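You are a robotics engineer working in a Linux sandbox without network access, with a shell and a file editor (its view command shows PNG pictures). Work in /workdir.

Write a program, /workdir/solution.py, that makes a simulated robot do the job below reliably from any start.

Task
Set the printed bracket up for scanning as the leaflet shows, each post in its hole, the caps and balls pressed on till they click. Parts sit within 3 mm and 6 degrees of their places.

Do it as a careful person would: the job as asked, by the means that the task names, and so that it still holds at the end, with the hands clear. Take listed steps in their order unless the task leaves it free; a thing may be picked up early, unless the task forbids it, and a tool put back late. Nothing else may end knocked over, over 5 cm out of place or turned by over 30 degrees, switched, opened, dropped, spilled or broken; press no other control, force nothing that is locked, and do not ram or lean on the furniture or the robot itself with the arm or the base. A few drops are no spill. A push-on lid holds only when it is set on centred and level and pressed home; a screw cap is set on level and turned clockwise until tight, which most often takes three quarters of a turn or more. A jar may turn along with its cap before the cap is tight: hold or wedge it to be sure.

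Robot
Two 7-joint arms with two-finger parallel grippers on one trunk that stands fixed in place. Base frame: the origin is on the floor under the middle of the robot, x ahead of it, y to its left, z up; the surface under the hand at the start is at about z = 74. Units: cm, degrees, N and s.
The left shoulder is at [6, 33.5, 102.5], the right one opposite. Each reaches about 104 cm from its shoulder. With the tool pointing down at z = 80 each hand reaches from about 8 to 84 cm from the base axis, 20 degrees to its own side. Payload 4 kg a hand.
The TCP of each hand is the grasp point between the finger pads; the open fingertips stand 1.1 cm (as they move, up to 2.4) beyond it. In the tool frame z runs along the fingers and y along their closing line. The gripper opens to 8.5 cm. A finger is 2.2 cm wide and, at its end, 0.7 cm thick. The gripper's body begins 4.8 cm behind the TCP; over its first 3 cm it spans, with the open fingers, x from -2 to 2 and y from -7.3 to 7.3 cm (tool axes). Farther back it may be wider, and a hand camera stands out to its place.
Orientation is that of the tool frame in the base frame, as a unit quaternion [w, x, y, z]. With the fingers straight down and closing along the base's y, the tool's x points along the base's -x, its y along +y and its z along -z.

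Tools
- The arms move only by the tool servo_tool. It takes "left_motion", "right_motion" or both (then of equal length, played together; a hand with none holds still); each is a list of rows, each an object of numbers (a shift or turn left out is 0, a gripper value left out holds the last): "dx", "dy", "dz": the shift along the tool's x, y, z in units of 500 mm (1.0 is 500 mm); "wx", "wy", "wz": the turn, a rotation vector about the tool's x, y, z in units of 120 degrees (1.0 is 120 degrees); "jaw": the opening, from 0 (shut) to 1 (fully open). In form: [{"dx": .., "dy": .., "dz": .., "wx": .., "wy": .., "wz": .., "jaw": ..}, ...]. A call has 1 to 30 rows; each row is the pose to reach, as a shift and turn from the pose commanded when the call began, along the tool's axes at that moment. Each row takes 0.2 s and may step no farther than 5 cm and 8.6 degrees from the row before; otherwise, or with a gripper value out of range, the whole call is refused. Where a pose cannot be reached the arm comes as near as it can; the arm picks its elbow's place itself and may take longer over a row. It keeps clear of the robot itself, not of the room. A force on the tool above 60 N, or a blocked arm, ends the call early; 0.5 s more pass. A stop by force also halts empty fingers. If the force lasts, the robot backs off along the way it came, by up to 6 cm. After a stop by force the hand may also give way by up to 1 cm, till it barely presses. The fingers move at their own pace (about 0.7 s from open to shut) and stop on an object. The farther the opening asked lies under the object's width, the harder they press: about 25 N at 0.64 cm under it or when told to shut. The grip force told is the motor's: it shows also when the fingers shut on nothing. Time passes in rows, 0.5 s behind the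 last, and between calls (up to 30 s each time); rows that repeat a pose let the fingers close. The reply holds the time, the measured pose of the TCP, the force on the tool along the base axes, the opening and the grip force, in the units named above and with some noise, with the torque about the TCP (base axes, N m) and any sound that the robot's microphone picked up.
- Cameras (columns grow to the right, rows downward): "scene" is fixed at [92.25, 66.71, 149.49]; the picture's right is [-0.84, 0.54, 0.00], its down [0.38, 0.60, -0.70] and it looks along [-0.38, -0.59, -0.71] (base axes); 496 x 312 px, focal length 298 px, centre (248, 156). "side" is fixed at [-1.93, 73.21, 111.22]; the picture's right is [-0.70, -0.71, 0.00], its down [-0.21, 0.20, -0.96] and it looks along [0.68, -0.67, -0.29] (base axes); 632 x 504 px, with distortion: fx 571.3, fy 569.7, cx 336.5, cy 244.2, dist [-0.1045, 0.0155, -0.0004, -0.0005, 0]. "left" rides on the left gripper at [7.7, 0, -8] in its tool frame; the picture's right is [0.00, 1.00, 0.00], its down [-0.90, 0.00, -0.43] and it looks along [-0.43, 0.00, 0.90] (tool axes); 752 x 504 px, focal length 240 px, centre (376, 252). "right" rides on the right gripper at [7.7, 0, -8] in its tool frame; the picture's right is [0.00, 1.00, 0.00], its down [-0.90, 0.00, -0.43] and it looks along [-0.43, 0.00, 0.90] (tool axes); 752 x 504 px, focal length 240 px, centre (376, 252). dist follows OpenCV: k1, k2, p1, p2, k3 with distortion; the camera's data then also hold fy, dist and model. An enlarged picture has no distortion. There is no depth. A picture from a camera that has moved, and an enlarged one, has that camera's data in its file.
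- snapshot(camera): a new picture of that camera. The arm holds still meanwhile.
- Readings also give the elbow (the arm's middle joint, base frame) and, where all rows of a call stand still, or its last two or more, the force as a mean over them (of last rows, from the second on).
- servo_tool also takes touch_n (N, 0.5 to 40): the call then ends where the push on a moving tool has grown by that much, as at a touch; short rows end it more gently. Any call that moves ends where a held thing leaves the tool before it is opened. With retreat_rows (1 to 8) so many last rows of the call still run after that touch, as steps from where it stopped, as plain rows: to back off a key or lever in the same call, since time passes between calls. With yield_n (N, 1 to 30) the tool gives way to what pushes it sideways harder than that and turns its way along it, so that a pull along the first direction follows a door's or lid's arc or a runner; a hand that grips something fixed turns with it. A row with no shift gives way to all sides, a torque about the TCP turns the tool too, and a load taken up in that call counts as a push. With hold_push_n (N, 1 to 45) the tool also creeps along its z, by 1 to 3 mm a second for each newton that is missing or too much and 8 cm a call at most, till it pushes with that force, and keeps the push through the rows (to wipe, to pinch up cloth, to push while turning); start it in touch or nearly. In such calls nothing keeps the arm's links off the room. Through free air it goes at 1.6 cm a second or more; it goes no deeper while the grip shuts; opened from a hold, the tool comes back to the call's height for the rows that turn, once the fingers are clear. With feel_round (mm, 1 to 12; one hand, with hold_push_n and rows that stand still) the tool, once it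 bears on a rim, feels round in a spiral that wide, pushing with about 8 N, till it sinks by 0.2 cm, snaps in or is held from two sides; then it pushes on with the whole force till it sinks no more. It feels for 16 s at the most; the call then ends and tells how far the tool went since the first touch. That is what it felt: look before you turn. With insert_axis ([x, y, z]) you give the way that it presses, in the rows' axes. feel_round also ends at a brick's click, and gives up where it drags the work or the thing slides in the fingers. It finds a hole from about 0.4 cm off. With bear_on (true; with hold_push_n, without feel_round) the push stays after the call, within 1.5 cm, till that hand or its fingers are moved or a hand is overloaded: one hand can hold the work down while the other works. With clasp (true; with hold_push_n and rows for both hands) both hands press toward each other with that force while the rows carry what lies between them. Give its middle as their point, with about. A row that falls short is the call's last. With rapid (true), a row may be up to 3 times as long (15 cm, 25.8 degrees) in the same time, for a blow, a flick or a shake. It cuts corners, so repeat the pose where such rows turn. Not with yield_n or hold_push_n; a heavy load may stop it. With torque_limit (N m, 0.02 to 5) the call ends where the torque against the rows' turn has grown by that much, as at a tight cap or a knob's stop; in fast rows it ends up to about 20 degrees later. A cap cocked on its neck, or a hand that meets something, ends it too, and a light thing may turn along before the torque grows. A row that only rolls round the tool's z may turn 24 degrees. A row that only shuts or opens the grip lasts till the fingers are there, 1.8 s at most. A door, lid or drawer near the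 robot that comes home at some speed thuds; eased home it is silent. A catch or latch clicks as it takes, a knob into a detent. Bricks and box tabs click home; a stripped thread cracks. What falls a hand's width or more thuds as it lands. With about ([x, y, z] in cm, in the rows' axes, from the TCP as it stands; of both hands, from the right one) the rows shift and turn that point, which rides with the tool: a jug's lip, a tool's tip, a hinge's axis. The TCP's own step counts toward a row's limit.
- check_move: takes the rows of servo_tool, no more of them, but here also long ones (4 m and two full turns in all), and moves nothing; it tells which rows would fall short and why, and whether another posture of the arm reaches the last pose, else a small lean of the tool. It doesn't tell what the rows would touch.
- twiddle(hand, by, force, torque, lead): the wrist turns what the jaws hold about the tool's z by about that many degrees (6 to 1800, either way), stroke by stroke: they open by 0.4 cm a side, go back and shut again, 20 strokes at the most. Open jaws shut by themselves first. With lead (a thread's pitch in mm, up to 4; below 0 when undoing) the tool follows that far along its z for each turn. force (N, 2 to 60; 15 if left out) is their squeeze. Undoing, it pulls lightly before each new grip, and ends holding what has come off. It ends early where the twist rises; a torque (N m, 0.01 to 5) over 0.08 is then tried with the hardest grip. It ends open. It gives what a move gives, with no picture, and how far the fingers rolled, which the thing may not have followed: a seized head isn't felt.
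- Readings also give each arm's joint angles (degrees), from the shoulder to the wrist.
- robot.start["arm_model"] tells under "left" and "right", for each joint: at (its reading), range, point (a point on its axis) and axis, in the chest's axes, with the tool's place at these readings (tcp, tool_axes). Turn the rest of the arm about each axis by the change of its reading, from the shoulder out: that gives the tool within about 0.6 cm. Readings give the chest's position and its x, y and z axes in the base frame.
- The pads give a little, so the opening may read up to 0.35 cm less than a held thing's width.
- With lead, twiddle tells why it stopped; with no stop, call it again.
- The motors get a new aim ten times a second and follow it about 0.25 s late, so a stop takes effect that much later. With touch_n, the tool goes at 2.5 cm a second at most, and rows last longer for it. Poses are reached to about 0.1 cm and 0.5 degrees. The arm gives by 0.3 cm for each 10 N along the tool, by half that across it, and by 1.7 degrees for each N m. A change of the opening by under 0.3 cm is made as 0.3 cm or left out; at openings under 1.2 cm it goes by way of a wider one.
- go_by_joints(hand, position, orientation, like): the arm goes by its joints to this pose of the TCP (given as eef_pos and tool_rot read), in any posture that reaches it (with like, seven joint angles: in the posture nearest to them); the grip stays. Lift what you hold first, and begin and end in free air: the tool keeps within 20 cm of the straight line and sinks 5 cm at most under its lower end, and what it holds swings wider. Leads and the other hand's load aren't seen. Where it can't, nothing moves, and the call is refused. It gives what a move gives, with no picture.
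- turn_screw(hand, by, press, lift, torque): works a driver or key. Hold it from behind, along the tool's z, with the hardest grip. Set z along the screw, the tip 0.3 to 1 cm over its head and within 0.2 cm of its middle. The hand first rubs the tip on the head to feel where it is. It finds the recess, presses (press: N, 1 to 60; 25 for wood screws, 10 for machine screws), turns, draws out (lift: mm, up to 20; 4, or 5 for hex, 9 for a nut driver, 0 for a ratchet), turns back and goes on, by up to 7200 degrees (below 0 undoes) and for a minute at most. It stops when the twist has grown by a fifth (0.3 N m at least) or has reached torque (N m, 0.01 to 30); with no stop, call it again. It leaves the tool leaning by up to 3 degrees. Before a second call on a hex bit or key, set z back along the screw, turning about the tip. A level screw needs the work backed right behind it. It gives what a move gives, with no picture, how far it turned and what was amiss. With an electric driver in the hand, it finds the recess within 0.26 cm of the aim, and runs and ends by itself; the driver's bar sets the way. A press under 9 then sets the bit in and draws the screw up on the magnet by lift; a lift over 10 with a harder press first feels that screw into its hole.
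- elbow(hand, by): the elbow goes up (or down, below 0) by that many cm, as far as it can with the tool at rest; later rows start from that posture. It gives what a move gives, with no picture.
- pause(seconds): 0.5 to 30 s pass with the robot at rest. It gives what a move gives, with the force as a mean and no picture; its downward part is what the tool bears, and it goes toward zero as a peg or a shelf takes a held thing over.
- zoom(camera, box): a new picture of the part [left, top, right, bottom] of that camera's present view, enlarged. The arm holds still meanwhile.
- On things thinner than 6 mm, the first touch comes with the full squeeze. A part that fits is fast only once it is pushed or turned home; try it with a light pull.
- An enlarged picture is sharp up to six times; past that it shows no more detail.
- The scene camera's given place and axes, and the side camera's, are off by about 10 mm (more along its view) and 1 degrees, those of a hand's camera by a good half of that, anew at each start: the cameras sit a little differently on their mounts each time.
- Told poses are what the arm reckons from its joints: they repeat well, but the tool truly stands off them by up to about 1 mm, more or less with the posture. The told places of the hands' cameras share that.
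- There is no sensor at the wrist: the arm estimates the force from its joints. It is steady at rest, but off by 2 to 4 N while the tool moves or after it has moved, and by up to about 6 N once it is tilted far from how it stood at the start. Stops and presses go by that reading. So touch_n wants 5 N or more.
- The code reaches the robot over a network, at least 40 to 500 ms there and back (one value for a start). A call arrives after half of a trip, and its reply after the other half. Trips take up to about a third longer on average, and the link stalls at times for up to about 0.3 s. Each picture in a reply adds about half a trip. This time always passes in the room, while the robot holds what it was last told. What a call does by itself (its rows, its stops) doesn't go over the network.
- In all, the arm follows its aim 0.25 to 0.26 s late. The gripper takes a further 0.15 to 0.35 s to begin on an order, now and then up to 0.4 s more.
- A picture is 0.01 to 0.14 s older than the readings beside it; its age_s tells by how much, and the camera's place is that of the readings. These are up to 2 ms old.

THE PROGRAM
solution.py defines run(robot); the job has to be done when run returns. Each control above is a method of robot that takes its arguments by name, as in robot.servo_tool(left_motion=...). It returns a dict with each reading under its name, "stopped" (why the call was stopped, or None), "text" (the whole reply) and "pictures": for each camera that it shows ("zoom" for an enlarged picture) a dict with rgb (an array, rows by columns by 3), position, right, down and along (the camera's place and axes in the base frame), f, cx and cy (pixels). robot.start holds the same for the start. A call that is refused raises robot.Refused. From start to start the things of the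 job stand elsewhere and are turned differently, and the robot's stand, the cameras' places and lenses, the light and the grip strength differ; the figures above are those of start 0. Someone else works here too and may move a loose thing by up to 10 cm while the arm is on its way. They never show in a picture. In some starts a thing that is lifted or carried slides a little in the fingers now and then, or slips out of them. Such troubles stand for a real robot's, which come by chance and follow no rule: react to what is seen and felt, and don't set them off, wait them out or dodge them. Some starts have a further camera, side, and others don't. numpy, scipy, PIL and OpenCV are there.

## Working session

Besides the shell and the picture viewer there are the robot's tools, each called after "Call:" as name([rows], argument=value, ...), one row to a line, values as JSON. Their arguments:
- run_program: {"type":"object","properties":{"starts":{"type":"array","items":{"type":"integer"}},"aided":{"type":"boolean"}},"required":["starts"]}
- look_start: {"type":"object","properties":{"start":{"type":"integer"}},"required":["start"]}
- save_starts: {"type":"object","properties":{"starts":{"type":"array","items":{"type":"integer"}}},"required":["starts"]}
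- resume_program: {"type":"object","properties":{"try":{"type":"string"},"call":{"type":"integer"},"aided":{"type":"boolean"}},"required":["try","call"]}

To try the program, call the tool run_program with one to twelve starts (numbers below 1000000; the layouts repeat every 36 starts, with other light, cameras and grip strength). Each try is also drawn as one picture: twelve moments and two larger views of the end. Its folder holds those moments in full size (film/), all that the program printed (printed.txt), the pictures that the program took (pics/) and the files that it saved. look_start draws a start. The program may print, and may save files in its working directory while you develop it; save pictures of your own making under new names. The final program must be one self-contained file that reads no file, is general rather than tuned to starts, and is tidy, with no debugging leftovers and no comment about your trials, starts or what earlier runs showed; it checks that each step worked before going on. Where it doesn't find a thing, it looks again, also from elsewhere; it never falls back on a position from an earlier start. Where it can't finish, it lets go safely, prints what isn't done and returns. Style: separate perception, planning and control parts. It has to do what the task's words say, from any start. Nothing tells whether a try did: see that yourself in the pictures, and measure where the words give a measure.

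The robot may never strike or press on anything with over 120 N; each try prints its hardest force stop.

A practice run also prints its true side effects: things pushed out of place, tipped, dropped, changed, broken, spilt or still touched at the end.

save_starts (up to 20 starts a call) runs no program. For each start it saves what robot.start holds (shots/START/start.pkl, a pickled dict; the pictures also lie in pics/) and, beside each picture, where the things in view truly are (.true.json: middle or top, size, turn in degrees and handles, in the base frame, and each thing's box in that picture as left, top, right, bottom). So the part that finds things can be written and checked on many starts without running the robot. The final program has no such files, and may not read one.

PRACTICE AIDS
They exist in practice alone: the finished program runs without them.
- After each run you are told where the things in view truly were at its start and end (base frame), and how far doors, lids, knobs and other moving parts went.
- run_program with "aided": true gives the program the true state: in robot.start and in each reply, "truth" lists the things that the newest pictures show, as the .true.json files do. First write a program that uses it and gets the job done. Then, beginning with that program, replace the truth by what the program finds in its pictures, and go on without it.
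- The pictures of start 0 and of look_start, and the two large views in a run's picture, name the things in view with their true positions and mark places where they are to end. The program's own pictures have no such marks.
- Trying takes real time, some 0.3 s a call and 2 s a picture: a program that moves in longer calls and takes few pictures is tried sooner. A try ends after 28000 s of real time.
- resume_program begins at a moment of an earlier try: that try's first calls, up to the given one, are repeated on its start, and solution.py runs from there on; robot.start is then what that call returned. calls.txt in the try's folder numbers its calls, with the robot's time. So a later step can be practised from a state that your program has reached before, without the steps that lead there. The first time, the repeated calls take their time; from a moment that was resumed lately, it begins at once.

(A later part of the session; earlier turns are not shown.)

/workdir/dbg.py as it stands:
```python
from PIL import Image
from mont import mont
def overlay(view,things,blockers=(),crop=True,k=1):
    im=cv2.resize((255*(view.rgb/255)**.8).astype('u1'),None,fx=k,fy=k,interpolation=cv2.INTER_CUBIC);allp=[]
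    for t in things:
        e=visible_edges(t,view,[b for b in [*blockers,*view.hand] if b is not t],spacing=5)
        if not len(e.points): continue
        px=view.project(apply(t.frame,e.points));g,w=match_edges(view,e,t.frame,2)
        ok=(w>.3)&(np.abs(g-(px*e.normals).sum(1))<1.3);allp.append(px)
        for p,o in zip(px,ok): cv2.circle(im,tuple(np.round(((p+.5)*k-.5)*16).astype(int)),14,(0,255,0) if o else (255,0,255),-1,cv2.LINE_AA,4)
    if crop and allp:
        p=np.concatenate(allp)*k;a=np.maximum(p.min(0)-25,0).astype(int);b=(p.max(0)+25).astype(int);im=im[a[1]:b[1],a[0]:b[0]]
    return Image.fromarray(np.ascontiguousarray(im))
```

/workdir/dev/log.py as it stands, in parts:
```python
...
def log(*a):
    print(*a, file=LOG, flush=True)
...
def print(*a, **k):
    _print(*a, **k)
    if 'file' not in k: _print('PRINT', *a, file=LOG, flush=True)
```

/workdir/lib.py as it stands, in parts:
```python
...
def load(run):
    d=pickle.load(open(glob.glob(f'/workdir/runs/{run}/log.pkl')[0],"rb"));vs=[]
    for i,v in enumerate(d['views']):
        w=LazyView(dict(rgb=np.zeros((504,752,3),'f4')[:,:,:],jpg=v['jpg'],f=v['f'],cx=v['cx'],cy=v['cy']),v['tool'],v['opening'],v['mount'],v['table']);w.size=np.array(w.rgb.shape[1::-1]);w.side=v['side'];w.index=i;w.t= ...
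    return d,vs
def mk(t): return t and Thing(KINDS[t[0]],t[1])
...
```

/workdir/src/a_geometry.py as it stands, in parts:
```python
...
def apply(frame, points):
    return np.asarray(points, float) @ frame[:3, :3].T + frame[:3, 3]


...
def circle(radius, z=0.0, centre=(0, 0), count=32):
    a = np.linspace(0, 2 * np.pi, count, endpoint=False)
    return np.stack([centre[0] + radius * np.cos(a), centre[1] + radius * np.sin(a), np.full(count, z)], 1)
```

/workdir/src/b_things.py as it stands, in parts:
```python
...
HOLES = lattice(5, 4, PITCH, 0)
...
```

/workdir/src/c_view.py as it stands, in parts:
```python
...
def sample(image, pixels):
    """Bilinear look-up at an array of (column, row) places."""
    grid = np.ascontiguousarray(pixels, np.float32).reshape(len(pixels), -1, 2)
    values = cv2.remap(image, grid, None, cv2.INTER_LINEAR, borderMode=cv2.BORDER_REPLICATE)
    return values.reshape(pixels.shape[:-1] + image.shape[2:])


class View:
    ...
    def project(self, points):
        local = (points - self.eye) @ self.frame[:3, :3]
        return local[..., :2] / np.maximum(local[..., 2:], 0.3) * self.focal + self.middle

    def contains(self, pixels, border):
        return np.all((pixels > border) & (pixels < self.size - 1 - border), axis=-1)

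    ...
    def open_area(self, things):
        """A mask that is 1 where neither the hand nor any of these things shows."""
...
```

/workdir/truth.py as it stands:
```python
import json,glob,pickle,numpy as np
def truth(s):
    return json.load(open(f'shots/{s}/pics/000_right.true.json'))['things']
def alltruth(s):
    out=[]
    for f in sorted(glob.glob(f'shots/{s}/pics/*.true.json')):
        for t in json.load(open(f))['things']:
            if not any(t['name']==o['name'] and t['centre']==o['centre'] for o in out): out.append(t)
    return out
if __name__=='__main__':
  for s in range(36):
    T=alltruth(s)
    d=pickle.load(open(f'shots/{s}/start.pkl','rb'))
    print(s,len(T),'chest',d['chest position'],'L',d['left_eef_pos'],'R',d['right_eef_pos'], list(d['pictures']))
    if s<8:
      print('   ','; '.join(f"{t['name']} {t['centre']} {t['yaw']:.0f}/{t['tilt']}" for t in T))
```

Call:
run_program(starts=[0,1,2,3,4,5])

```text
start 0: the program ran to its end; ended at 791 s after 357 calls; force stops 0; side effects: none; picture: runs/011_start0/film.png
truly, at the start (base frame, cm): hole plate middle [62.9, -1.2, 75.0], turned -94.0 degrees; rest post middle [68.7, 47.0, 76.1], turned -120.0 degrees; rest post middle [87.3, 21.6, 76.1], turned -54.0 degrees; rest post middle [43.1, 19.5, 76.1], turned 137.0 degrees; clamp post middle [39.9, 6.3, 76.9], turned 137.0 degrees; clamp post middle [69.2, 32.3, 76.9], turned 14.0 degrees; printed bracket middle [86.6, 34.3, 75.7], turned -109.0 degrees; clamp strap middle [69.8, -22.2, 74.5], turned 125.0 degrees; long stem middle [56.3, -24.4, 79.2], turned -84.0 degrees; long stem middle [57.2, -33.5, 79.2], turned -84.0 degrees; short stem middle [65.9, -31.2, 76.5], turned -167.0 degrees; target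 drum middle [47.4, -45.3, 75.9], turned -125.0 degrees; clamp cap middle [64.8, 17.3, 74.8], turned -154.0 degrees; clamp cap middle [59.1, 45.1, 74.8], turned -146.0 degrees; reference ball middle [48.2, -26.0, 75.3], turned -151.0 degrees; reference ball middle [52.5, -18.4, 75.3], turned -79.0 degrees
truly, at the end (base frame, cm): hole plate middle [62.9, -1.2, 75.0], turned -94.0 degrees; rest post middle [61.1, 3.1, 76.9], turned -169.0 degrees; rest post middle [69.2, -1.6, 76.9], turned -88.0 degrees; rest post middle [60.5, -5.3, 76.9], turned 74.0 degrees; clamp post middle [64.7, -5.6, 77.7], turned 42.0 degrees; clamp post middle [65.3, 2.8, 77.7], turned -35.0 degrees; printed bracket middle [64.9, -1.3, 79.5], turned -93.0 degrees; clamp strap middle [65.0, -1.4, 79.1], turned -93.0 degrees; long stem middle [69.7, 6.8, 79.4], turned -178.0 degrees; long stem middle [60.3, -9.5, 79.4], turned -60.0 degrees; short stem middle [56.9, 3.4, 77.3], turned -98.0 degrees; target drum middle [68.6, -9.9, 76.7], turned -39.0 degrees; clamp cap middle [64.7, -5.6, 80.4], turned 169.0 degrees; clamp cap middle [65.3, 2.8, 80.4], turned 151.0 degrees; reference ball middle [48.2, -26.0, 75.3], turned -151.0 degrees; reference ball middle [62.8, -4.3, 80.2], turned -52.0 degrees
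ball: the ball is not between the fingers
ball: there is no way to take a ball
ball: the ball is not between the fingers
ball: 46 is not a number from 0.5 to 40
ball: 46 is not a number from 0.5 to 40
seated 14 real 1334

start 1: the program ran to its end; ended at 458 s after 222 calls; force stops 0; side effects: sc target is still touched; picture: runs/011_start1/film.png
truly, at the start (base frame, cm): hole plate middle [65.6, -7.4, 75.0], turned -83.0 degrees; rest post middle [59.1, 8.4, 76.1], turned -18.0 degrees; rest post middle [51.3, 32.8, 76.1], turned -78.0 degrees; rest post middle [47.2, -1.8, 76.1], turned 125.0 degrees; clamp post middle [80.7, 40.8, 76.9], turned -143.0 degrees; clamp post middle [42.2, 0.3, 76.9], turned 152.0 degrees; printed bracket middle [72.9, 21.5, 75.7], turned -154.0 degrees; clamp strap middle [71.8, -37.0, 74.5], turned 8.0 degrees; long stem middle [56.0, -25.5, 79.2], turned -87.0 degrees; long stem middle [56.4, -34.7, 79.2], turned -87.0 degrees; short stem middle [68.9, -48.9, 76.5], turned 166.0 degrees; target drum middle [67.0, -25.2, 75.9], turned 71.0 degrees; clamp cap middle [79.8, -8.9, 74.8], turned -180.0 degrees; clamp cap middle [65.5, 8.2, 74.8], turned -160.0 degrees; reference ball middle [48.7, -37.3, 75.3], turned 59.0 degrees; reference ball middle [46.3, -9.8, 75.3], turned 177.0 degrees
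truly, at the end (base frame, cm): hole plate middle [65.6, -7.4, 75.0], turned -83.0 degrees; rest post middle [63.0, -3.5, 76.9], turned -41.0 degrees; rest post middle [71.9, -6.7, 76.9], turned -162.0 degrees; rest post middle [64.0, -11.8, 76.9], turned 72.0 degrees; clamp post middle [68.2, -11.3, 77.7], turned 164.0 degrees; clamp post middle [67.2, -2.9, 77.7], turned 112.0 degrees; printed bracket middle [67.6, -7.2, 79.5], turned -84.0 degrees; clamp strap middle [67.6, -7.1, 79.1], turned 97.0 degrees; long stem middle [56.0, -25.5, 79.2], turned -87.0 degrees; long stem middle [56.4, -34.7, 79.2], turned -87.0 degrees; short stem middle [68.9, -48.9, 76.5], turned 166.0 degrees; target drum middle [72.8, -15.0, 83.7], turned 79.0 degrees; clamp cap middle [68.2, -11.3, 80.4], turned 142.0 degrees; clamp cap middle [67.2, -2.9, 80.4], turned 176.0 degrees; reference ball middle [48.7, -37.3, 75.3], turned 59.0 degrees; reference ball middle [46.3, -9.8, 75.3], turned 177.0 degrees
target drum: the target drum did not go into its seat
target drum: the target drum did not go into its seat
target drum: the target drum did not go into its seat
target drum: the target drum did not go into its seat
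seated 9 real 728

start 2: the program ran to its end; ended at 688 s after 328 calls; force stops 0; side effects: none; picture: runs/011_start2/film.png
truly, at the start (base frame, cm): hole plate middle [40.8, 9.6, 75.0], turned -87.0 degrees; rest post middle [63.4, 40.5, 76.1], turned 14.0 degrees; rest post middle [73.4, 35.3, 76.1], turned 78.0 degrees; rest post middle [65.4, 29.0, 76.1], turned -178.0 degrees; clamp post middle [42.7, 34.1, 76.9], turned 89.0 degrees; clamp post middle [64.4, 13.8, 76.9], turned 71.0 degrees; printed bracket middle [83.9, 49.8, 75.7], turned -176.0 degrees; clamp strap middle [67.5, -22.5, 74.5], turned 75.0 degrees; long stem middle [58.1, -6.8, 79.2], turned -100.0 degrees; long stem middle [56.5, -15.9, 79.2], turned -100.0 degrees; short stem middle [72.6, -4.1, 76.5], turned -137.0 degrees; target drum middle [57.0, 12.8, 75.9], turned -60.0 degrees; clamp cap middle [58.0, 19.6, 74.8], turned -30.0 degrees; clamp cap middle [69.0, 35.0, 74.8], turned -40.0 degrees; reference ball middle [57.8, -26.8, 75.3], turned 56.0 degrees; reference ball middle [54.4, 0.9, 75.3], turned -106.0 degrees
truly, at the end (base frame, cm): hole plate middle [40.8, 9.6, 75.0], turned -87.0 degrees; rest post middle [38.9, 5.3, 76.9], turned -43.0 degrees; rest post middle [47.1, 9.9, 76.9], turned 51.0 degrees; rest post middle [38.5, 13.7, 76.9], turned -130.0 degrees; clamp post middle [43.1, 5.6, 77.7], turned 67.0 degrees; clamp post middle [42.7, 13.9, 77.7], turned 101.0 degrees; printed bracket middle [42.8, 9.7, 79.5], turned -87.0 degrees; clamp strap middle [42.9, 9.8, 79.1], turned 93.0 degrees; long stem middle [46.7, 18.3, 79.4], turned -82.0 degrees; long stem middle [39.1, 1.1, 79.4], turned -82.0 degrees; short stem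 middle [34.3, 13.5, 77.3], turned -59.0 degrees; target drum middle [47.5, 1.6, 76.7], turned -43.0 degrees; clamp cap middle [43.1, 5.6, 80.4], turned -73.0 degrees; clamp cap middle [42.7, 13.9, 80.4], turned -100.0 degrees; reference ball middle [57.8, -26.8, 75.3], turned 56.0 degrees; reference ball middle [54.4, 0.9, 75.3], turned -106.0 degrees
long stem: there is no way to take a long stem
ball: the ball is not between the fingers
ball: the ball is not between the fingers
ball: the ball is not between the fingers
ball: the ball is not between the fingers
seated 14 real 1040

start 3: the program ran to its end; ended at 653 s after 322 calls; force stops 0; side effects: none; picture: runs/011_start3/film.png
truly, at the start (base frame, cm): hole plate middle [53.3, -9.0, 75.0], turned 70.0 degrees; rest post middle [65.2, 16.4, 76.1], turned -105.0 degrees; rest post middle [73.4, 11.2, 76.1], turned -104.0 degrees; rest post middle [60.7, 25.9, 76.1], turned -167.0 degrees; clamp post middle [81.1, 9.4, 76.9], turned -160.0 degrees; clamp post middle [41.6, 8.6, 76.9], turned -172.0 degrees; printed bracket middle [65.9, 40.2, 75.7], turned 65.0 degrees; clamp strap middle [69.3, -35.9, 74.5], turned -25.0 degrees; long stem middle [56.4, -34.5, 79.2], turned -83.0 degrees; long stem middle [57.5, -43.6, 79.2], turned -83.0 degrees; short stem middle [67.2, -45.3, 76.5], turned 110.0 degrees; target drum middle [66.4, -27.1, 75.9], turned -100.0 degrees; clamp cap middle [52.1, 26.2, 74.8], turned -85.0 degrees; clamp cap middle [75.1, 0.4, 74.8], turned -102.0 degrees; reference ball middle [79.3, -4.9, 75.3], turned 170.0 degrees; reference ball middle [42.7, -46.3, 75.3], turned 69.0 degrees
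truly, at the end (base frame, cm): hole plate middle [53.3, -9.0, 75.0], turned 70.0 degrees; rest post middle [53.9, -13.7, 76.9], turned -124.0 degrees; rest post middle [47.3, -6.9, 76.9], turned -153.0 degrees; rest post middle [56.7, -5.7, 76.9], turned 174.0 degrees; clamp post middle [52.7, -4.3, 77.7], turned 90.0 degrees; clamp post middle [49.9, -12.2, 77.7], turned 87.0 degrees; printed bracket middle [51.4, -8.4, 79.5], turned 70.0 degrees; clamp strap middle [51.3, -8.3, 79.1], turned 70.0 degrees; long stem middle [44.6, -14.8, 79.4], turned -28.0 degrees; long stem middle [58.1, -1.7, 79.4], turned -58.0 degrees; short stem middle [57.8, -15.0, 77.3], turned -150.0 degrees; target drum middle [50.2, 1.1, 76.7], turned -60.0 degrees; clamp cap middle [49.9, -12.2, 80.4], turned -133.0 degrees; clamp cap middle [52.7, -4.3, 80.4], turned -121.0 degrees; reference ball middle [79.3, -4.9, 75.3], turned 170.0 degrees; reference ball middle [42.7, -46.3, 75.3], turned 69.0 degrees
long stem: no long stem is in sight
ball: the ball is not between the fingers
ball: the ball is not between the fingers
ball: the ball is not between the fingers
ball: the ball is not between the fingers
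seated 13 real 948

start 4: the program ran to its end; ended at 667 s after 304 calls; force stops 0; side effects: sc ball is still touched; picture: runs/011_start4/film.png
truly, at the start (base frame, cm): hole plate middle [72.9, 3.2, 75.0], turned 89.0 degrees; rest post middle [47.5, 40.0, 76.1], turned -2.0 degrees; rest post middle [52.8, 3.8, 76.1], turned 101.0 degrees; rest post middle [65.9, 38.6, 76.1], turned 74.0 degrees; clamp post middle [74.6, 44.2, 76.9], turned -3.0 degrees; clamp post middle [56.5, 10.3, 76.9], turned 4.0 degrees; printed bracket middle [76.4, 30.8, 75.7], turned -124.0 degrees; clamp strap middle [74.3, -25.6, 74.5], turned -71.0 degrees; long stem middle [57.5, -15.1, 79.2], turned -90.0 degrees; long stem middle [57.5, -24.3, 79.2], turned -90.0 degrees; short stem middle [51.0, -17.4, 76.5], turned -165.0 degrees; target drum middle [72.0, -15.3, 75.9], turned -177.0 degrees; clamp cap middle [51.8, 12.6, 74.8], turned 36.0 degrees; clamp cap middle [49.4, 30.2, 74.8], turned -155.0 degrees; reference ball middle [44.1, -23.4, 75.3], turned -9.0 degrees; reference ball middle [56.8, -38.7, 75.3], turned 10.0 degrees
truly, at the end (base frame, cm): hole plate middle [72.9, 3.2, 75.0], turned 89.0 degrees; rest post middle [66.6, 3.4, 76.9], turned -94.0 degrees; rest post middle [74.9, -1.1, 76.9], turned 23.0 degrees; rest post middle [75.1, 7.4, 76.9], turned 146.0 degrees; clamp post middle [70.9, 7.5, 77.7], turned 10.0 degrees; clamp post middle [70.7, -0.9, 77.7], turned -13.0 degrees; printed bracket middle [70.9, 3.3, 79.5], turned 89.0 degrees; clamp strap middle [70.8, 3.3, 79.1], turned 89.0 degrees; long stem middle [75.2, 11.5, 79.4], turned -49.0 degrees; long stem middle [66.4, -5.0, 79.4], turned -62.0 degrees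; short stem middle [79.1, -1.1, 77.3], turned 126.0 degrees; target drum middle [66.8, 11.8, 76.7], turned 137.0 degrees; clamp cap middle [70.7, -0.9, 80.4], turned 5.0 degrees; clamp cap middle [70.9, 7.5, 80.4], turned -24.0 degrees; reference ball middle [44.1, -23.4, 75.3], turned -9.0 degrees; reference ball middle [56.8, -38.7, 75.3], turned 10.0 degrees
ball: 46 is not a number from 0.5 to 40
ball: 46 is not a number from 0.5 to 40
ball: 46 is not a number from 0.5 to 40
ball: 46 is not a number from 0.5 to 40
seated 13 real 1030

start 5: the program ran to its end; ended at 774 s after 375 calls; force stops 0; side effects: none; picture: runs/011_start5/film.png
truly, at the start (base frame, cm): hole plate middle [52.3, 1.5, 75.0], turned -4.0 degrees; rest post middle [39.7, 19.2, 76.1], turned 174.0 degrees; rest post middle [72.1, 39.5, 76.1], turned -177.0 degrees; rest post middle [71.2, 23.4, 76.1], turned 115.0 degrees; clamp post middle [67.9, -8.7, 76.9], turned 151.0 degrees; clamp post middle [67.2, 31.7, 76.9], turned -114.0 degrees; printed bracket middle [73.3, 8.2, 75.7], turned -97.0 degrees; clamp strap middle [72.8, -20.1, 74.5], turned 171.0 degrees; long stem middle [55.8, -21.1, 79.2], turned -77.0 degrees; long stem middle [57.8, -30.1, 79.2], turned -77.0 degrees; short stem middle [69.6, -12.9, 76.5], turned 108.0 degrees; target drum middle [60.7, -45.0, 75.9], turned 15.0 degrees; clamp cap middle [35.1, 12.8, 74.8], turned -8.0 degrees; clamp cap middle [34.4, 30.3, 74.8], turned 101.0 degrees; reference ball middle [75.7, -43.1, 75.3], turned 49.0 degrees; reference ball middle [72.5, -26.2, 75.3], turned -90.0 degrees
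truly, at the end (base frame, cm): hole plate middle [52.3, 1.5, 75.0], turned -4.0 degrees; rest post middle [52.8, 7.8, 76.9], turned 162.0 degrees; rest post middle [48.0, -0.3, 76.9], turned 150.0 degrees; rest post middle [56.4, -0.8, 76.9], turned 96.0 degrees; clamp post middle [48.3, 3.9, 77.7], turned 162.0 degrees; clamp post middle [56.6, 3.3, 77.7], turned -149.0 degrees; printed bracket middle [52.5, 3.5, 79.5], turned -4.0 degrees; clamp strap middle [52.4, 3.7, 79.1], turned 176.0 degrees; long stem middle [60.6, -1.1, 79.4], turned -64.0 degrees; long stem middle [44.4, 8.3, 79.4], turned -36.0 degrees; short stem middle [47.8, -4.5, 77.3], turned 151.0 degrees; target drum middle [61.1, 7.3, 76.7], turned 72.0 degrees; clamp cap middle [48.3, 3.9, 80.4], turned -26.0 degrees; clamp cap middle [56.6, 3.3, 80.4], turned 111.0 degrees; reference ball middle [47.8, -4.5, 80.8], turned 150.0 degrees; reference ball middle [60.6, -1.1, 85.0], turned -50.0 degrees
rest post: the rest post does not show in the fingers
rest post: the rest post is not in the fingers
ball: 46 is not a number from 0.5 to 40
ball: the ball is not in the fingers
ball: the ball is not between the fingers
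ball: there is no way to take a ball
ball: the ball is not between the fingers
ball: the ball is not between the fingers
ball: the ball is not between the fingers
seated 15 real 1232
```

```bash
cd /workdir; sed -n '1,14p;120,134p' /tmp/top.txt | cut -c1-90; for s in 0 4 5; do echo == $s; sed -n '/SEAT 13 /,$p' runs/011_start$s/log.txt | cut -c1-175 | grep -vE "^    t.* n[0-9]+  at|^  plate|refind hole" | tr '\n' '|' | sed 's/\(view [0-9]* [lr] f[0-9]*\)|/\1/g' | tr '|' '\n' | head -44; done
```

```text
03:37:35
  PID USER      PR  NI    VIRT    RES    SHR S  %CPU  %MEM     TIME+ COMMAND
 3043 agent     20   0    8484   5548   3292 R   4.9   0.1   0:00.01 top
    1 root      10 -10   65060  13204  10036 S   0.0   0.3   0:23.91 process_a+
    2 root      20   0       0      0      0 S   0.0   0.0   0:00.00 kthreadd
    3 root      20   0       0      0      0 S   0.0   0.0   0:00.00 pool_work+
    4 root       0 -20       0      0      0 I   0.0   0.0   0:00.00 kworker/R+
03:38:05
  PID USER      PR  NI    VIRT    RES    SHR S  %CPU  %MEM     TIME+ COMMAND
    1 root      10 -10   65060  13204  10036 S   0.0   0.3   0:23.98 process_a+
    2 root      20   0       0      0      0 S   0.0   0.0   0:00.00 kthreadd
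    3 root      20   0       0      0      0 S   0.0   0.0   0:00.00 pool_work+
    4 root       0 -20       0      0      0 I   0.0   0.0   0:00.00 kworker/R+
    5 root       0 -20       0      0      0 I   0.0   0.0   0:00.00 kworker/R+
03:46:09
  PID USER      PR  NI    VIRT    RES    SHR S  %CPU  %MEM     TIME+ COMMAND
  440 root      20   0   42400  25792   5544 S   5.0   0.6   0:45.19 python3.13
 3103 agent     20   0   20620  17024   8836 S   5.0   0.4   0:01.03 python3.13
 3106 agent     20   0  911376 523940  61192 R   5.0  12.8   0:50.35 python3.13
    1 root      10 -10   72696  19212  10036 S   0.0   0.5   0:27.72 process_a+
    2 root      20   0       0      0      0 S   0.0   0.0   0:00.00 kthreadd
03:46:39
  PID USER      PR  NI    VIRT    RES    SHR S  %CPU  %MEM     TIME+ COMMAND
  440 root      20   0   42400  25792   5544 S   5.0   0.6   0:45.37 python3.13
 2301 root      20   0       0      0      0 I   5.0   0.0   0:15.44 kdamond.0
    1 root      10 -10   72776  19292  10036 S   0.0   0.5   0:27.94 process_a+
    2 root      20   0       0      0      0 S   0.0   0.0   0:00.00 kthreadd
    3 root      20   0       0      0      0 S   0.0   0.0   0:00.00 pool_work+
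03:47:09
== 0
SEAT 13 ball real 911
  way right cost3.7 tilt30 at[ 49.1  -25.51  76.87] open4.6 
  view 115 r f240  refind ball [ 48.58 -25.87  75.4 ] [-0.02 -0.02  0.  ] rot[-0.   -0.   -3.67] merit0.56/0.55
  view 116 r f1320  refind ball [ 48.57 -25.88  75.4 ] [-0.01 -0.03 -0.02] rot[-0. -0. -2.] merit0.59/0.59
    t611 r n4 {'touch_n': 8.0} at[ 49.1  -25.63  76.79] e[-0.02  0.01 -0.06] r0.2 w4.56 g0.1 F[-1.3, 0.0, -2.3]
  view 117 r f1043  refind ball [ 48.56 -25.92  75.38] GONE merit0.00/0.13
PRINT ball: the ball is not between the fingers
  view 118 r f240  found ball[ 52.4 -18.   75.4]/76 missing []
SEAT 13 ball real 929
  way right cost3.8 tilt30 at[43.76 -8.46 76.87] open4.6 
  view 119 r f240  refind ball [43.24 -8.1  75.4 ] [ 0.03  0.   -0.  ] rot[ 0.   -0.    0.03] merit0.68/0.68
  view 120 r f1320  refind ball [43.27 -8.1  75.4 ] [-0.01  0.01 -0.01] rot[ 0.   -0.    0.17] merit0.78/0.78
    t624 r n4 {'touch_n': 8.0} at[43.84 -8.49 76.76] e[ 0.06 -0.05 -0.09] r0.4 w4.56 g0.0 F[0.7, -0.1, -0.5]
  view 121 r f1047  refind ball [43.27 -8.09 75.39] [-0.02 -0.   -0.02] rot[-0.   -0.   21.51] merit0.37/0.40
  view 122 r f240  view 123 r f821  in hand ball [-0.04  0.    0.01] rot[ 0.09  0.28 -0.12] sup0.74/0.47
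    t638 r n13 {'touch_n': 14} at[56.15  4.39 83.21] e[0.06 0.05 2.48] r0.3 w2.76 g24.4 F[-0.5, 0.3, -2.0] stopped in row 7 : TOUCH
    t655 r n3 {'hold_push_n': 14, 'feel_round': 3} at[56.19  4.17 83.25] e[ 0.04 -0.22  0.04] r0.6 w2.76 g24.9 F[-1.0, 1.7, 6.9] the right tool went since the first touch: [0.
    t661 r n22 {'touch_n': 36} at[55.68  4.61 79.34] e[-0.41  0.27  0.49] r1.3 w1.75 g24.5 F[-0.8, -0.3, -0.7] heard: snap stopped in row 22 : the held thing left the tool
  view 124 r f1013SEAT 14 ball real 1045
  way None
    BY JOINTS right [ 52.27 -18.3   98.  ] [ 15.   27.2  -4.1  83.3   2.3  69.6 160.9]
  view 125 r f240  refind ball [ 52.27 -18.3   75.4 ] GONE merit0.00/0.00
  view 126 r f240  refind ball [ 52.44 -18.04  75.4 ] [ 0.05  0.08 -0.  ] rot[ 0.   -0.    0.06] merit0.67/0.67
PRINT ball: there is no way to take a ball
  view 127 r f240  found ball[ 48.6 -25.9  75.4]/76 missing []
SEAT 14 ball real 1180
  way right cost3.6 tilt38 at[ 52.34 -17.2   76.81] open4.6 
  view 128 r f240  refind ball [ 52.49 -17.96  75.4 ] [-0.03 -0.14 -0.  ] rot[-0.   -0.   -1.81] merit0.56/0.56
  view 129 r f1289  refind ball [ 52.46 -18.1   75.4 ] [-0.01  0.02 -0.  ] rot[0.   0.   1.67] merit0.63/0.63
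    t729 r n4 {'touch_n': 8.0} at[ 52.29 -17.33  76.76] e[-0.01 -0.   -0.05] r0.3 w4.63 g0.0 F[-0.7, -0.7, 0.1]
  view 130 r f1040  refind ball [ 52.45 -18.08  75.4 ] GONE merit0.00/0.14
PRINT ball: the ball is not between the fingers
  view 131 r f240  found ball[ 52.5 -18.1  75.4]/76 missing []
SEAT 14 ball real 1197
  way right cost3.6 tilt30 at[ 52.39 -17.5   76.87] open4.6 
  view 132 r f240  refind ball [ 52.49 -18.12  75.4 ] [-0.03  0.05 -0.  ] rot[-0.   -0.    1.22] merit0.53/0.53
  view 133 r f1310  refind ball [ 52.46 -18.07  75.4 ] [0.01 0.01 0.01] rot[ 0.   -0.    0.84] merit0.62/0.63
    t739 r n4 {'touch_n': 8.0} at[ 52.37 -17.53  76.87] e[ 0.04 -0.08 -0.01] r0.2 w4.63 g0.0 F[0.5, -1.3, -1.2]
  view 134 r f1041  refind ball [ 52.46 -18.07  75.41] [ 0.04 -0.03  0.02] rot[ 0.   -0.   21.48] merit0.31/0.35
  view 135 r f240  view 136 r f834  in hand ball [-0.01  0.01 -0.  ] rot[ 0.   -0.18 -0.17] sup0.81/0.24
    t752 r n14 {'touch_n': 14} at[ 60.56 -10.96  87.25] e[ 0.14 -0.07  2.59] r0.3 w2.76 g24.8 F[-0.4, 0.4, -1.0] stopped in row 7 : TOUCH
    t770 r n3 {'hold_push_n': 14, 'feel_round': 3} at[ 60.69 -10.92  87.25] e[0.13 0.04 0.  ] r1.0 w2.76 g24.8 F[1.6, 0.5, 5.5] the right tool went since the first touch: [0.1
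    t774 r n22 {'touch_n': 36} at[ 61.09 -10.79  85.8 ] e[0.67 0.1  2.95] r2.5 w2.64 g24.4 F[0.8, 0.4, 1.4] stopped in row 21 : TOUCH
PRINT ball: 46 is not a number from 0.5 to 40
== 4
SEAT 13 ball real 809
  way right cost3.5 tilt38 at[ 66.33 -19.3   76.81] open4.6 
  view 101 r f240  refind ball [ 66.54 -18.56  75.4 ] [-0.12 -0.05 -0.  ] rot[ 0.   -0.    0.47] merit0.61/0.61
  view 102 r f1243  refind ball [ 66.43 -18.61  75.4 ] [-0.03  0.03 -0.06] rot[-0.    0.   -4.48] merit0.80/0.80
    t576 r n4 {'touch_n': 8.0} at[ 66.13 -19.29  76.81] e[0.02 0.01 0.06] r0.4 w4.55 g0.0 F[1.1, 1.2, 1.4]
  view 103 r f1025  refind ball [ 66.39 -18.58  75.34] [0.01 0.03 0.02] rot[ 0.    0.   21.28] merit0.55/0.57
  view 104 r f240  view 105 r f821  in hand ball [-0.03  0.07  0.02] rot[-0.   -0.06 -0.17] sup0.81/0.11
    t594 r n14 {'touch_n': 14} at[78.57 -2.18 83.31] e[0.16 0.05 2.6 ] r0.7 w2.75 g32.1 F[1.7, 0.3, -0.9] stopped in row 9 : TOUCH
    t612 r n3 {'hold_push_n': 14, 'feel_round': 3} at[78.61 -2.55 83.33] e[ 0.04 -0.37  0.02] r0.5 w2.75 g31.6 F[1.7, 1.5, 7.2] the right tool went since the first touch: [0.0
    t617 r n22 {'touch_n': 36} at[79.61 -2.23 81.76] e[ 1.2  -0.    2.83] r2.4 w2.73 g32.0 F[1.9, -1.8, 1.8] stops so far: 1 stopped in row 22 : the arm was blocked
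PRINT ball: 46 is not a number from 0.5 to 40
  view 106 r f240SEAT 13 ball real 929
  view 107 r f240  view 108 r f822  in hand ball [ 0.28 -0.   -0.17] rot[ 0.02  0.07 -0.02] sup0.46/0.22
    t627 r n14 {'touch_n': 14} at[78.53 -2.13 81.9 ] e[0.31 0.06 1.42] r1.2 w2.73 g31.7 F[-0.5, 0.6, 3.1] stops so far: 1 stopped in row 14 : TOUCH
    t631 r n16 {'touch_n': 36} at[78.66 -1.91 81.7 ] e[0.44 0.28 3.  ] r1.9 w2.68 g32.6 F[-5.0, -4.2, 30.1] stops so far: 1
PRINT ball: 46 is not a number from 0.5 to 40
  view 109 r f240SEAT 13 ball real 963
  view 110 r f240  view 111 r f806  in hand ball [ 0.11 -0.   -0.32] rot[ 0.02 -0.25 -0.21] sup0.64/0.34
    t643 r n14 {'touch_n': 14} at[78.52 -1.98 81.72] e[0.28 0.09 1.58] r0.9 w2.68 g31.9 F[2.8, -1.1, -0.5] stops so far: 1 stopped in row 14 : TOUCH
    t647 r n17 {'touch_n': 36} at[78.84 -1.92 81.47] e[0.6  0.15 3.15] r2.1 w2.64 g31.4 F[-5.4, -3.7, 32.8] stops so far: 1
PRINT ball: 46 is not a number from 0.5 to 40
  view 112 r f240SEAT 13 ball real 998
  view 113 r f240  view 114 r f784  in hand ball [ 0.13 -0.   -0.18] rot[-0.02 -0.1  -0.07] sup0.83/0.33
    t659 r n14 {'touch_n': 14} at[78.81 -2.19 81.46] e[ 0.39 -0.01  1.57] r1.2 w2.64 g31.9 F[0.7, 1.4, 0.4] stops so far: 1 stopped in row 14 : TOUCH
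    t663 r n16 {'touch_n': 36} at[79.14 -2.1  81.43] e[0.72 0.08 3.17] r2.3 w2.64 g31.6 F[-1.7, -1.4, 31.8] stops so far: 1
PRINT ball: 46 is not a number from 0.5 to 40
  view 115 r f240PRINT seated 13 real 1030
== 5
SEAT 13 ball real 813
  way right cost3.6 tilt38 at[ 43.55 -17.42  76.81] open4.6 
  view 109 r f240  refind ball [ 43.41 -16.66  75.4 ] [-0.05 -0.01 -0.  ] rot[0.   0.   0.77] merit0.65/0.65
  view 110 r f1284  refind ball [ 43.37 -16.68  75.4 ] [-0.03  0.03 -0.04] rot[ 0.    0.   -0.35] merit0.75/0.75
    t544 r n4 {'touch_n': 8.0} at[ 43.49 -17.47  76.76] e[ 0.01 -0.06 -0.01] r0.3 w4.56 g0.0 F[0.4, 0.1, -0.8]
  view 111 r f1090  refind ball [ 43.34 -16.65  75.36] [0.01 0.02 0.02] rot[ 0.    0.   26.44] merit0.52/0.54
  view 112 r f240  view 113 r f866  in hand ball [-0.03  0.01  0.03] rot[-0.01  0.07 -0.06] sup0.78/0.29
    t562 r n14 {'touch_n': 14} at[48.41 -5.56 83.35] e[0.06 0.01 2.66] r0.2 w2.76 g22.1 F[0.8, 0.1, -0.3] stopped in row 6 : TOUCH
    t580 r n3 {'hold_push_n': 14, 'feel_round': 3} at[48.45 -5.38 83.36] e[0.04 0.18 0.01] r0.6 w2.76 g21.6 F[-2.2, -2.3, 6.5] the right tool went since the first touch: [0.02
    t585 r n22 {'touch_n': 36} at[48.55 -5.56 79.87] e[0.2  0.01 0.91] r1.1 w1.75 g22.0 F[-2.8, -4.3, 24.8]
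PRINT ball: 46 is not a number from 0.5 to 40
  view 114 r f240SEAT 13 ball real 933
PRINT ball: the ball is not in the fingers
  view 115 r f240SEAT 13 ball real 938
  way right cost3.4 tilt38 at[ 74.86 -43.94  76.81] open4.6 
  view 116 r f240  refind ball [ 75.45 -43.45  75.4 ] [-0.01  0.05 -0.  ] rot[-0.   -0.    2.43] merit0.71/0.71
  view 117 r f1442  refind ball [ 75.45 -43.4   75.4 ] [ 0.01 -0.04 -0.02] rot[-0.   -0.    6.41] merit0.82/0.79
    t602 r n4 {'touch_n': 8.0} at[ 75.01 -44.07  76.72] e[ 0.03 -0.02 -0.07] r0.1 w4.63 g0.0 F[-1.4, -0.5, -1.0]
  view 118 r f930  refind ball [ 75.45 -43.44  75.39] [ 0.01  0.02 -0.01] rot[ 0.   -0.    0.07] merit0.74/0.74
  view 119 r f240  view 120 r f575  in hand ball [0.02 0.01 0.01] rot[ 0.04 -0.59 -0.22] sup0.78/0.22
    t619 r n14 {'touch_n': 14} at[46.91 -3.83 82.42] e[0.06 0.03 1.67] r0.6 w2.76 g21.6 F[0.5, -0.8, 1.2] stopped in row 11 : TOUCH
    t623 r n17 {'touch_n': 36} at[46.84 -3.7  79.74] e[-0.01  0.16  0.72] r0.4 w1.75 g21.6 F[-3.0, -0.3, 15.0] heard: snap
  view 121 r f842SEAT 14 ball real 999
  way right cost3.5 tilt38 at[ 73.18 -26.48  76.81] open4.6 
  view 122 r f240  refind ball [ 73.63 -25.85  75.4 ] [ 0.09  0.08 -0.  ] rot[   0.      0.   -151.08] merit0.62/0.73
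  found ball[ 98.7 -39.5  75.4]/76 missing []
  view 123 r f1436  refind ball [ 73.72 -25.77  75.4 ] [-0.   -0.01  0.  ] rot[-0.    0.   -5.76] merit0.79/0.79
  way right cost5.3 tilt10 at[ 73.76 -25.57  76.79] open4.6 
  view 124 r f240  refind ball [ 73.71 -25.78  75.4 ] [-0.01 -0.01 -0.  ] rot[ 0.  -0.   1.4] merit0.67/0.67
  view 125 r f1407  refind ball [ 73.7  -25.79  75.4 ] [-0.02  0.03 -0.03] rot[-0.   -0.    1.55] merit0.76/0.76
    t644 r n4 {'touch_n': 8.0} at[ 73.7  -25.55  76.74] e[-0.   -0.01 -0.02] r0.3 w4.56 g0.0 F[0.0, 0.0, -0.4]
  view 126 r f1020  refind ball [ 73.68 -25.76  75.38] GONE merit0.31/0.18
PRINT ball: the ball is not between the fingers
  view 127 r f240  found ball[ 73.7 -25.7  75.4]/76 missing []
SEAT 14 ball real 1021
  way right cost5.1 tilt20 at[ 73.79 -25.31  76.87] open4.6 
  view 128 r f240  refind ball [ 73.72 -25.74  75.4 ] [-0.01 -0.02 -0.  ] rot[-0.   -0.    0.56] merit0.61/0.61
  view 129 r f1378  refind ball [ 73.7  -25.76  75.4 ] [ 0.    0.01 -0.02] rot[ 0.   -0.    0.15] merit0.67/0.67
    t654 r n4 {'touch_n': 8.0} at[ 73.77 -25.33  76.91] e[0.   0.   0.06] r0.2 w4.56 g0.1 F[0.9, 0.4, 0.5]
  view 130 r f1088  refind ball [ 73.71 -25.76  75.39] [-0.01 -0.01 -0.04] rot[ 0.  -0.  18.3] merit0.45/0.45
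    BY JOINTS right [60.64 -2.57 89.06] [  2.9  53.5  -2.4  81.1 -65.   66.  108.1]
  view 131 r f240  view 132 r f797  in hand ball [0.01 0.01 0.03] rot[-0.   -0.56  0.12] sup0.70/0.31
    t675 r n14 {'touch_n': 14} at[60.64 -2.6  87.24] e[0.1  0.05 2.63] r0.4 w2.76 g22.1 F[0.4, -0.1, -1.5] stopped in row 8 : TOUCH
    t692 r n3 {'hold_push_n': 14, 'feel_round': 3} at[60.54 -2.82 87.23] e[-0.1  -0.22 -0.01] r0.8 w2.71 g22.2 F[1.4, 1.5, 8.0] the right tool went since the first touch: [-0.
```

```bash
cd /workdir; cat > lg.sh <<'EOF'
#!/bin/bash
# lg.sh run pattern before after
cut -c1-${W:-185} runs/$1/log.txt | tr '\n' '|' | sed 's/\(view [0-9]* [lr] f[0-9]*\)|/\1/g' | tr '|' '\n' | sed 's/  */ /g; s/\[ /[/g' | grep -m${M:-1} -B$3 -A$4 -E "$2"
EOF
chmod +x lg.sh; ./lg.sh 011_start1 "PRINT target" 9 1; echo; ./lg.sh 011_start5 "PRINT rest" 7 14; echo; ./lg.sh 011_start3 "PRINT long" 22 4 | grep -v "^ t"; echo;  ./lg.sh 011_start2 "PRINT long" 12 4 | grep -v "^ t"
```

```text
 t396 r n9 at[72.8 -14.98 81.96] e[-0.06 0.03 -0.03] r0.3 w3.0 g37.7 F[-0.2, -1.1, 0.1]
 view 76 r f240 refind hole plate [65.57 -7.33 75.99] [-0.51 0.3 -0. ] rot[0. -0. -0.] merit0.74/0.74
 view 77 r f680 in hand target drum [-0.03 0.01 0.02] rot[0.42 -0.34 0.21] sup0.87/0.86
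 plate [-0.01 -0.01 -0. ] rot[0. 0. -0.01] sup0.70
 t398 r n3 at[72.38 -14.69 80.43] e[0.01 0.02 0.11] r0.2 w3.0 g38.5 F[0.5, -1.8, -0.1]
 t400 r n16 {'touch_n': 14} at[72.47 -14.7 79.98] e[0.1 0.01 2.75] r0.1 w3.0 g37.7 F[0.2, -1.2, 0.3] stopped in row 9 : TOUCH
 t407 r n3 {'hold_push_n': 14, 'feel_round': 3} at[72.85 -14.98 78.8 ] e[0.38 -0.28 -1.18] r0.3 w3.0 g37.7 F[0.3, -0.8, 0.3] the right tool went since the first touch: [0.4, -0.32
 view 78 r f692 in hand target drum [0.01 0. -0.01] rot[-0.15 -0.02 0.18] sup0.85/0.84
 plate [-0.13 0.03 0. ] rot[0. 0. 0.09] sup0.55
PRINT target drum: the target drum did not go into its seat
 t410 r n5 at[72.89 -14.98 85.76] e[0.04 0. -0.04] r0.1 w3.0 g37.6 F[0.4, -1.4, -0.4]

 view 29 l f240 refind hole plate [52.34 1.56 75.96] [0.03 0.03 -0.01] rot[0. -0. 0.13] merit0.59/0.59
 view 30 l f619 in hand rest post [-0.01 -0.01 0. ] rot[0.32 -0.28 -0.28] sup0.86/0.90
 plate [-0.01 -0.01 0.01] rot[0.02 0.04 -0.01] sup0.98
 t176 l n3 at[52.96 7.65 80.4 ] e[0.07 -0.04 -0.01] r0.2 w0.79 g21.9 F[1.0, 0.4, 1.4] stopped in row 3 : the held thing left the tool
 t178 l n15 {'touch_n': 14} at[52.94 7.63 80.37] e[0.05 -0.06 2.97] r0.1 w0.79 g21.8 F[0.5, 1.1, 0.8] stopped in row 6 : TOUCH
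 t195 l n3 {'hold_push_n': 14, 'feel_round': 3} at[53.23 7.53 80.35] e[0.29 -0.1 -0.02] r1.1 w0.79 g22.1 F[0.0, -2.2, 5.2] the left tool went since the first touch: [0.3, -0.12, -
 view 31 l f678 in hand rest post None sup0.10/0.28
PRINT rest post: the rest post does not show in the fingers
 t198 l n5 at[53.23 7.83 86.99] e[0. 0.3 -0.36] r0.7 w0.79 g21.7 F[0.4, 2.0, -0.5]
 view 32 l f240SEAT 2 rest post real 304
 t200 l n5 at[52.92 7.69 82.05] e[0.02 -0.01 -0.05] r0.4 w0.79 g22.0 F[-0.4, 1.7, 0.8]
PRINT rest post: the rest post is not in the fingers
 t201 l n4 at[52.93 7.69 82.07] e[0.01 0. 0.02] r0.0 w1.49 g0.1 F[-0.4, 1.8, 1.2]
 t203 l n5 at[52.98 7.72 89.09] e[0.05 0.03 0.02] r0.0 w1.49 g0.2 F[0.6, 0.8, -0.3]
 view 33 l f240 found rest post[52.7 7.9 76.8]/0 missing []
SEAT 2 rest post real 312
 way left cost0.0 tilt0 at[52.73 7.93 78.69] open4.0 
 t206 l n5 at[52.72 7.92 85.65] e[-0.01 -0.01 -0.04] r0.2 w4.01 g0.1 F[1.3, 2.2, 0.0]
 view 34 l f240 refind rest post [52.73 7.93 76.85] [-0.02 -0.06 -0. ] rot[0. 0. 0.] merit0.78/0.78
 view 35 l f1442 refind rest post [52.71 7.87 76.85] [0.01 -0. 0.01] rot[0. 0. 0.] merit0.85/0.85
 t208 l n2 at[52.69 7.82 84.26] e[-0.03 -0.05 0.06] r0.2 w4.01 g0.0 F[-1.1, 1.7, 0.9]
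 t211 l n4 {'touch_n': 8.0} at[52.74 7.88 78.68] e[0.02 0.01 -0.02] r0.1 w4.01 g0.1 F[0.7, 1.9, 1.4]

 view 94 r f240 refind hole plate [53.28 -8.83 75.92] [-0.19 -0.43 0.01] rot[-0. 0. -0.12] merit0.56/0.57
 view 95 r f519 in hand long stem [-0.03 0.03 0.04] rot[0.08 -0.09 0.02] sup0.58/0.62
 plate [0.18 0.42 0.05] rot[-0.05 0.05 0.12] sup0.81
 view 96 r f519 in hand long stem [-0.44 0.02 0.45] rot[0.15 3.36 -0.16] sup0.54/0.67
 plate [0.21 0.44 0.03] rot[-0.03 0.01 0.31] sup0.74
 view 97 r f981SEAT 12 long stem real 756
 BY JOINTS left [55. 25. 98.] [7.3 28.3 -2.4 81.4 1. 70. 169.8]
 view 98 l f240 t510 l n24 at[38. 52.01 102.19] e[0. 0.01 0.19] r0.5 w8.53 g0.0 F[-0.4, -0.4, -1.1]
 view 99 r f240 t527 r n38 at[61.98 -25.04 98.04] e[-0.02 -0.04 0.04] r0.4 w8.53 g0.1 F[-0.4, -1.8, -0.8]
 view 100 r f240 t532 r n16 at[37.86 -51.83 101.91] e[-0.14 0.17 -0.09] r0.4 w8.53 g0.1 F[2.2, -2.0, 0.6]
 view 101 l f240PRINT long stem: no long stem is in sight
 view 102 l f240SEAT 12 long stem real 804

 plate [-0.01 -0.01 -0.02] rot[0.02 0. -0.02] sup0.96
 view 97 r f534 in hand long stem [0.01 0. -0.02] rot[0.3 -0.05 0.02] sup0.78/0.63
 plate [0.01 -0.01 -0.02] rot[0.03 -0.01 -0.05] sup0.96
 view 98 r f976SEAT 12 long stem real 786
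 way None
 view 99 l f240 refind long stem [50.46 2.95 74.81] GONE merit0.02/0.00
PRINT long stem: there is no way to take a long stem
 view 100 l f240 found long stem[58. -6.8 80. ]/0 missing []
SEAT 12 long stem real 873
 way left cost0.1 tilt0 at[57.98 -6.83 81.31] open3.1 
```

```bash
cd /workdir; python - <<'EOF'
exec(open('/workdir/lib.py').read())
d,vs=load('011_start1')
for e in [e for e in d['events'] if e[0]=='plate'][:3]:
    v=vs[e[1]];p=mk(e[3]);rs=np.arange(.4,1.0,.02)
    pr=[]
    for h in HOLES:
        c=np.stack([apply(p.frame,circle(r,0,h)) for r in rs]);px=v.project(c)
        if v.contains(px,3).all() and sample(v.open_area([]),px).min()>.9: pr.append(sample(v.rgb,px)[...,1].mean(1))
    print(len(pr),np.median(pr,0).round())
print(rs)
EOF
```

```text
3 [ 16.  17.  20.  27.  34.  39.  44.  49.  58.  68.  76.  83. 109. 162. 191. 188. 186. 186. 186. 187. 188. 192. 186. 138. 101.  99. 101. 102. 101. 100.]
3 [ 25.  29.  38.  47.  49.  48.  48.  47.  51.  61.  74.  86. 101. 162. 188. 185. 184. 184. 184. 184. 184. 186. 186. 133.  94.  96.  97.  97.  96.  96.]
4 [ 19.  19.  22.  27.  33.  40.  45.  52.  65.  76.  78.  84. 116. 174. 200. 197. 195. 195. 196. 196. 197. 201. 196. 145. 109. 106. 108. 108. 108. 108.]
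[0.4  0.42 0.44 0.46 0.48 0.5  0.52 0.54 0.56 0.58 0.6  0.62 0.64 0.66 0.68 0.7  0.72 0.74 0.76 0.78 0.8  0.82 0.84 0.86 0.88 0.9  0.92 0.94 0.96 0.98]
```

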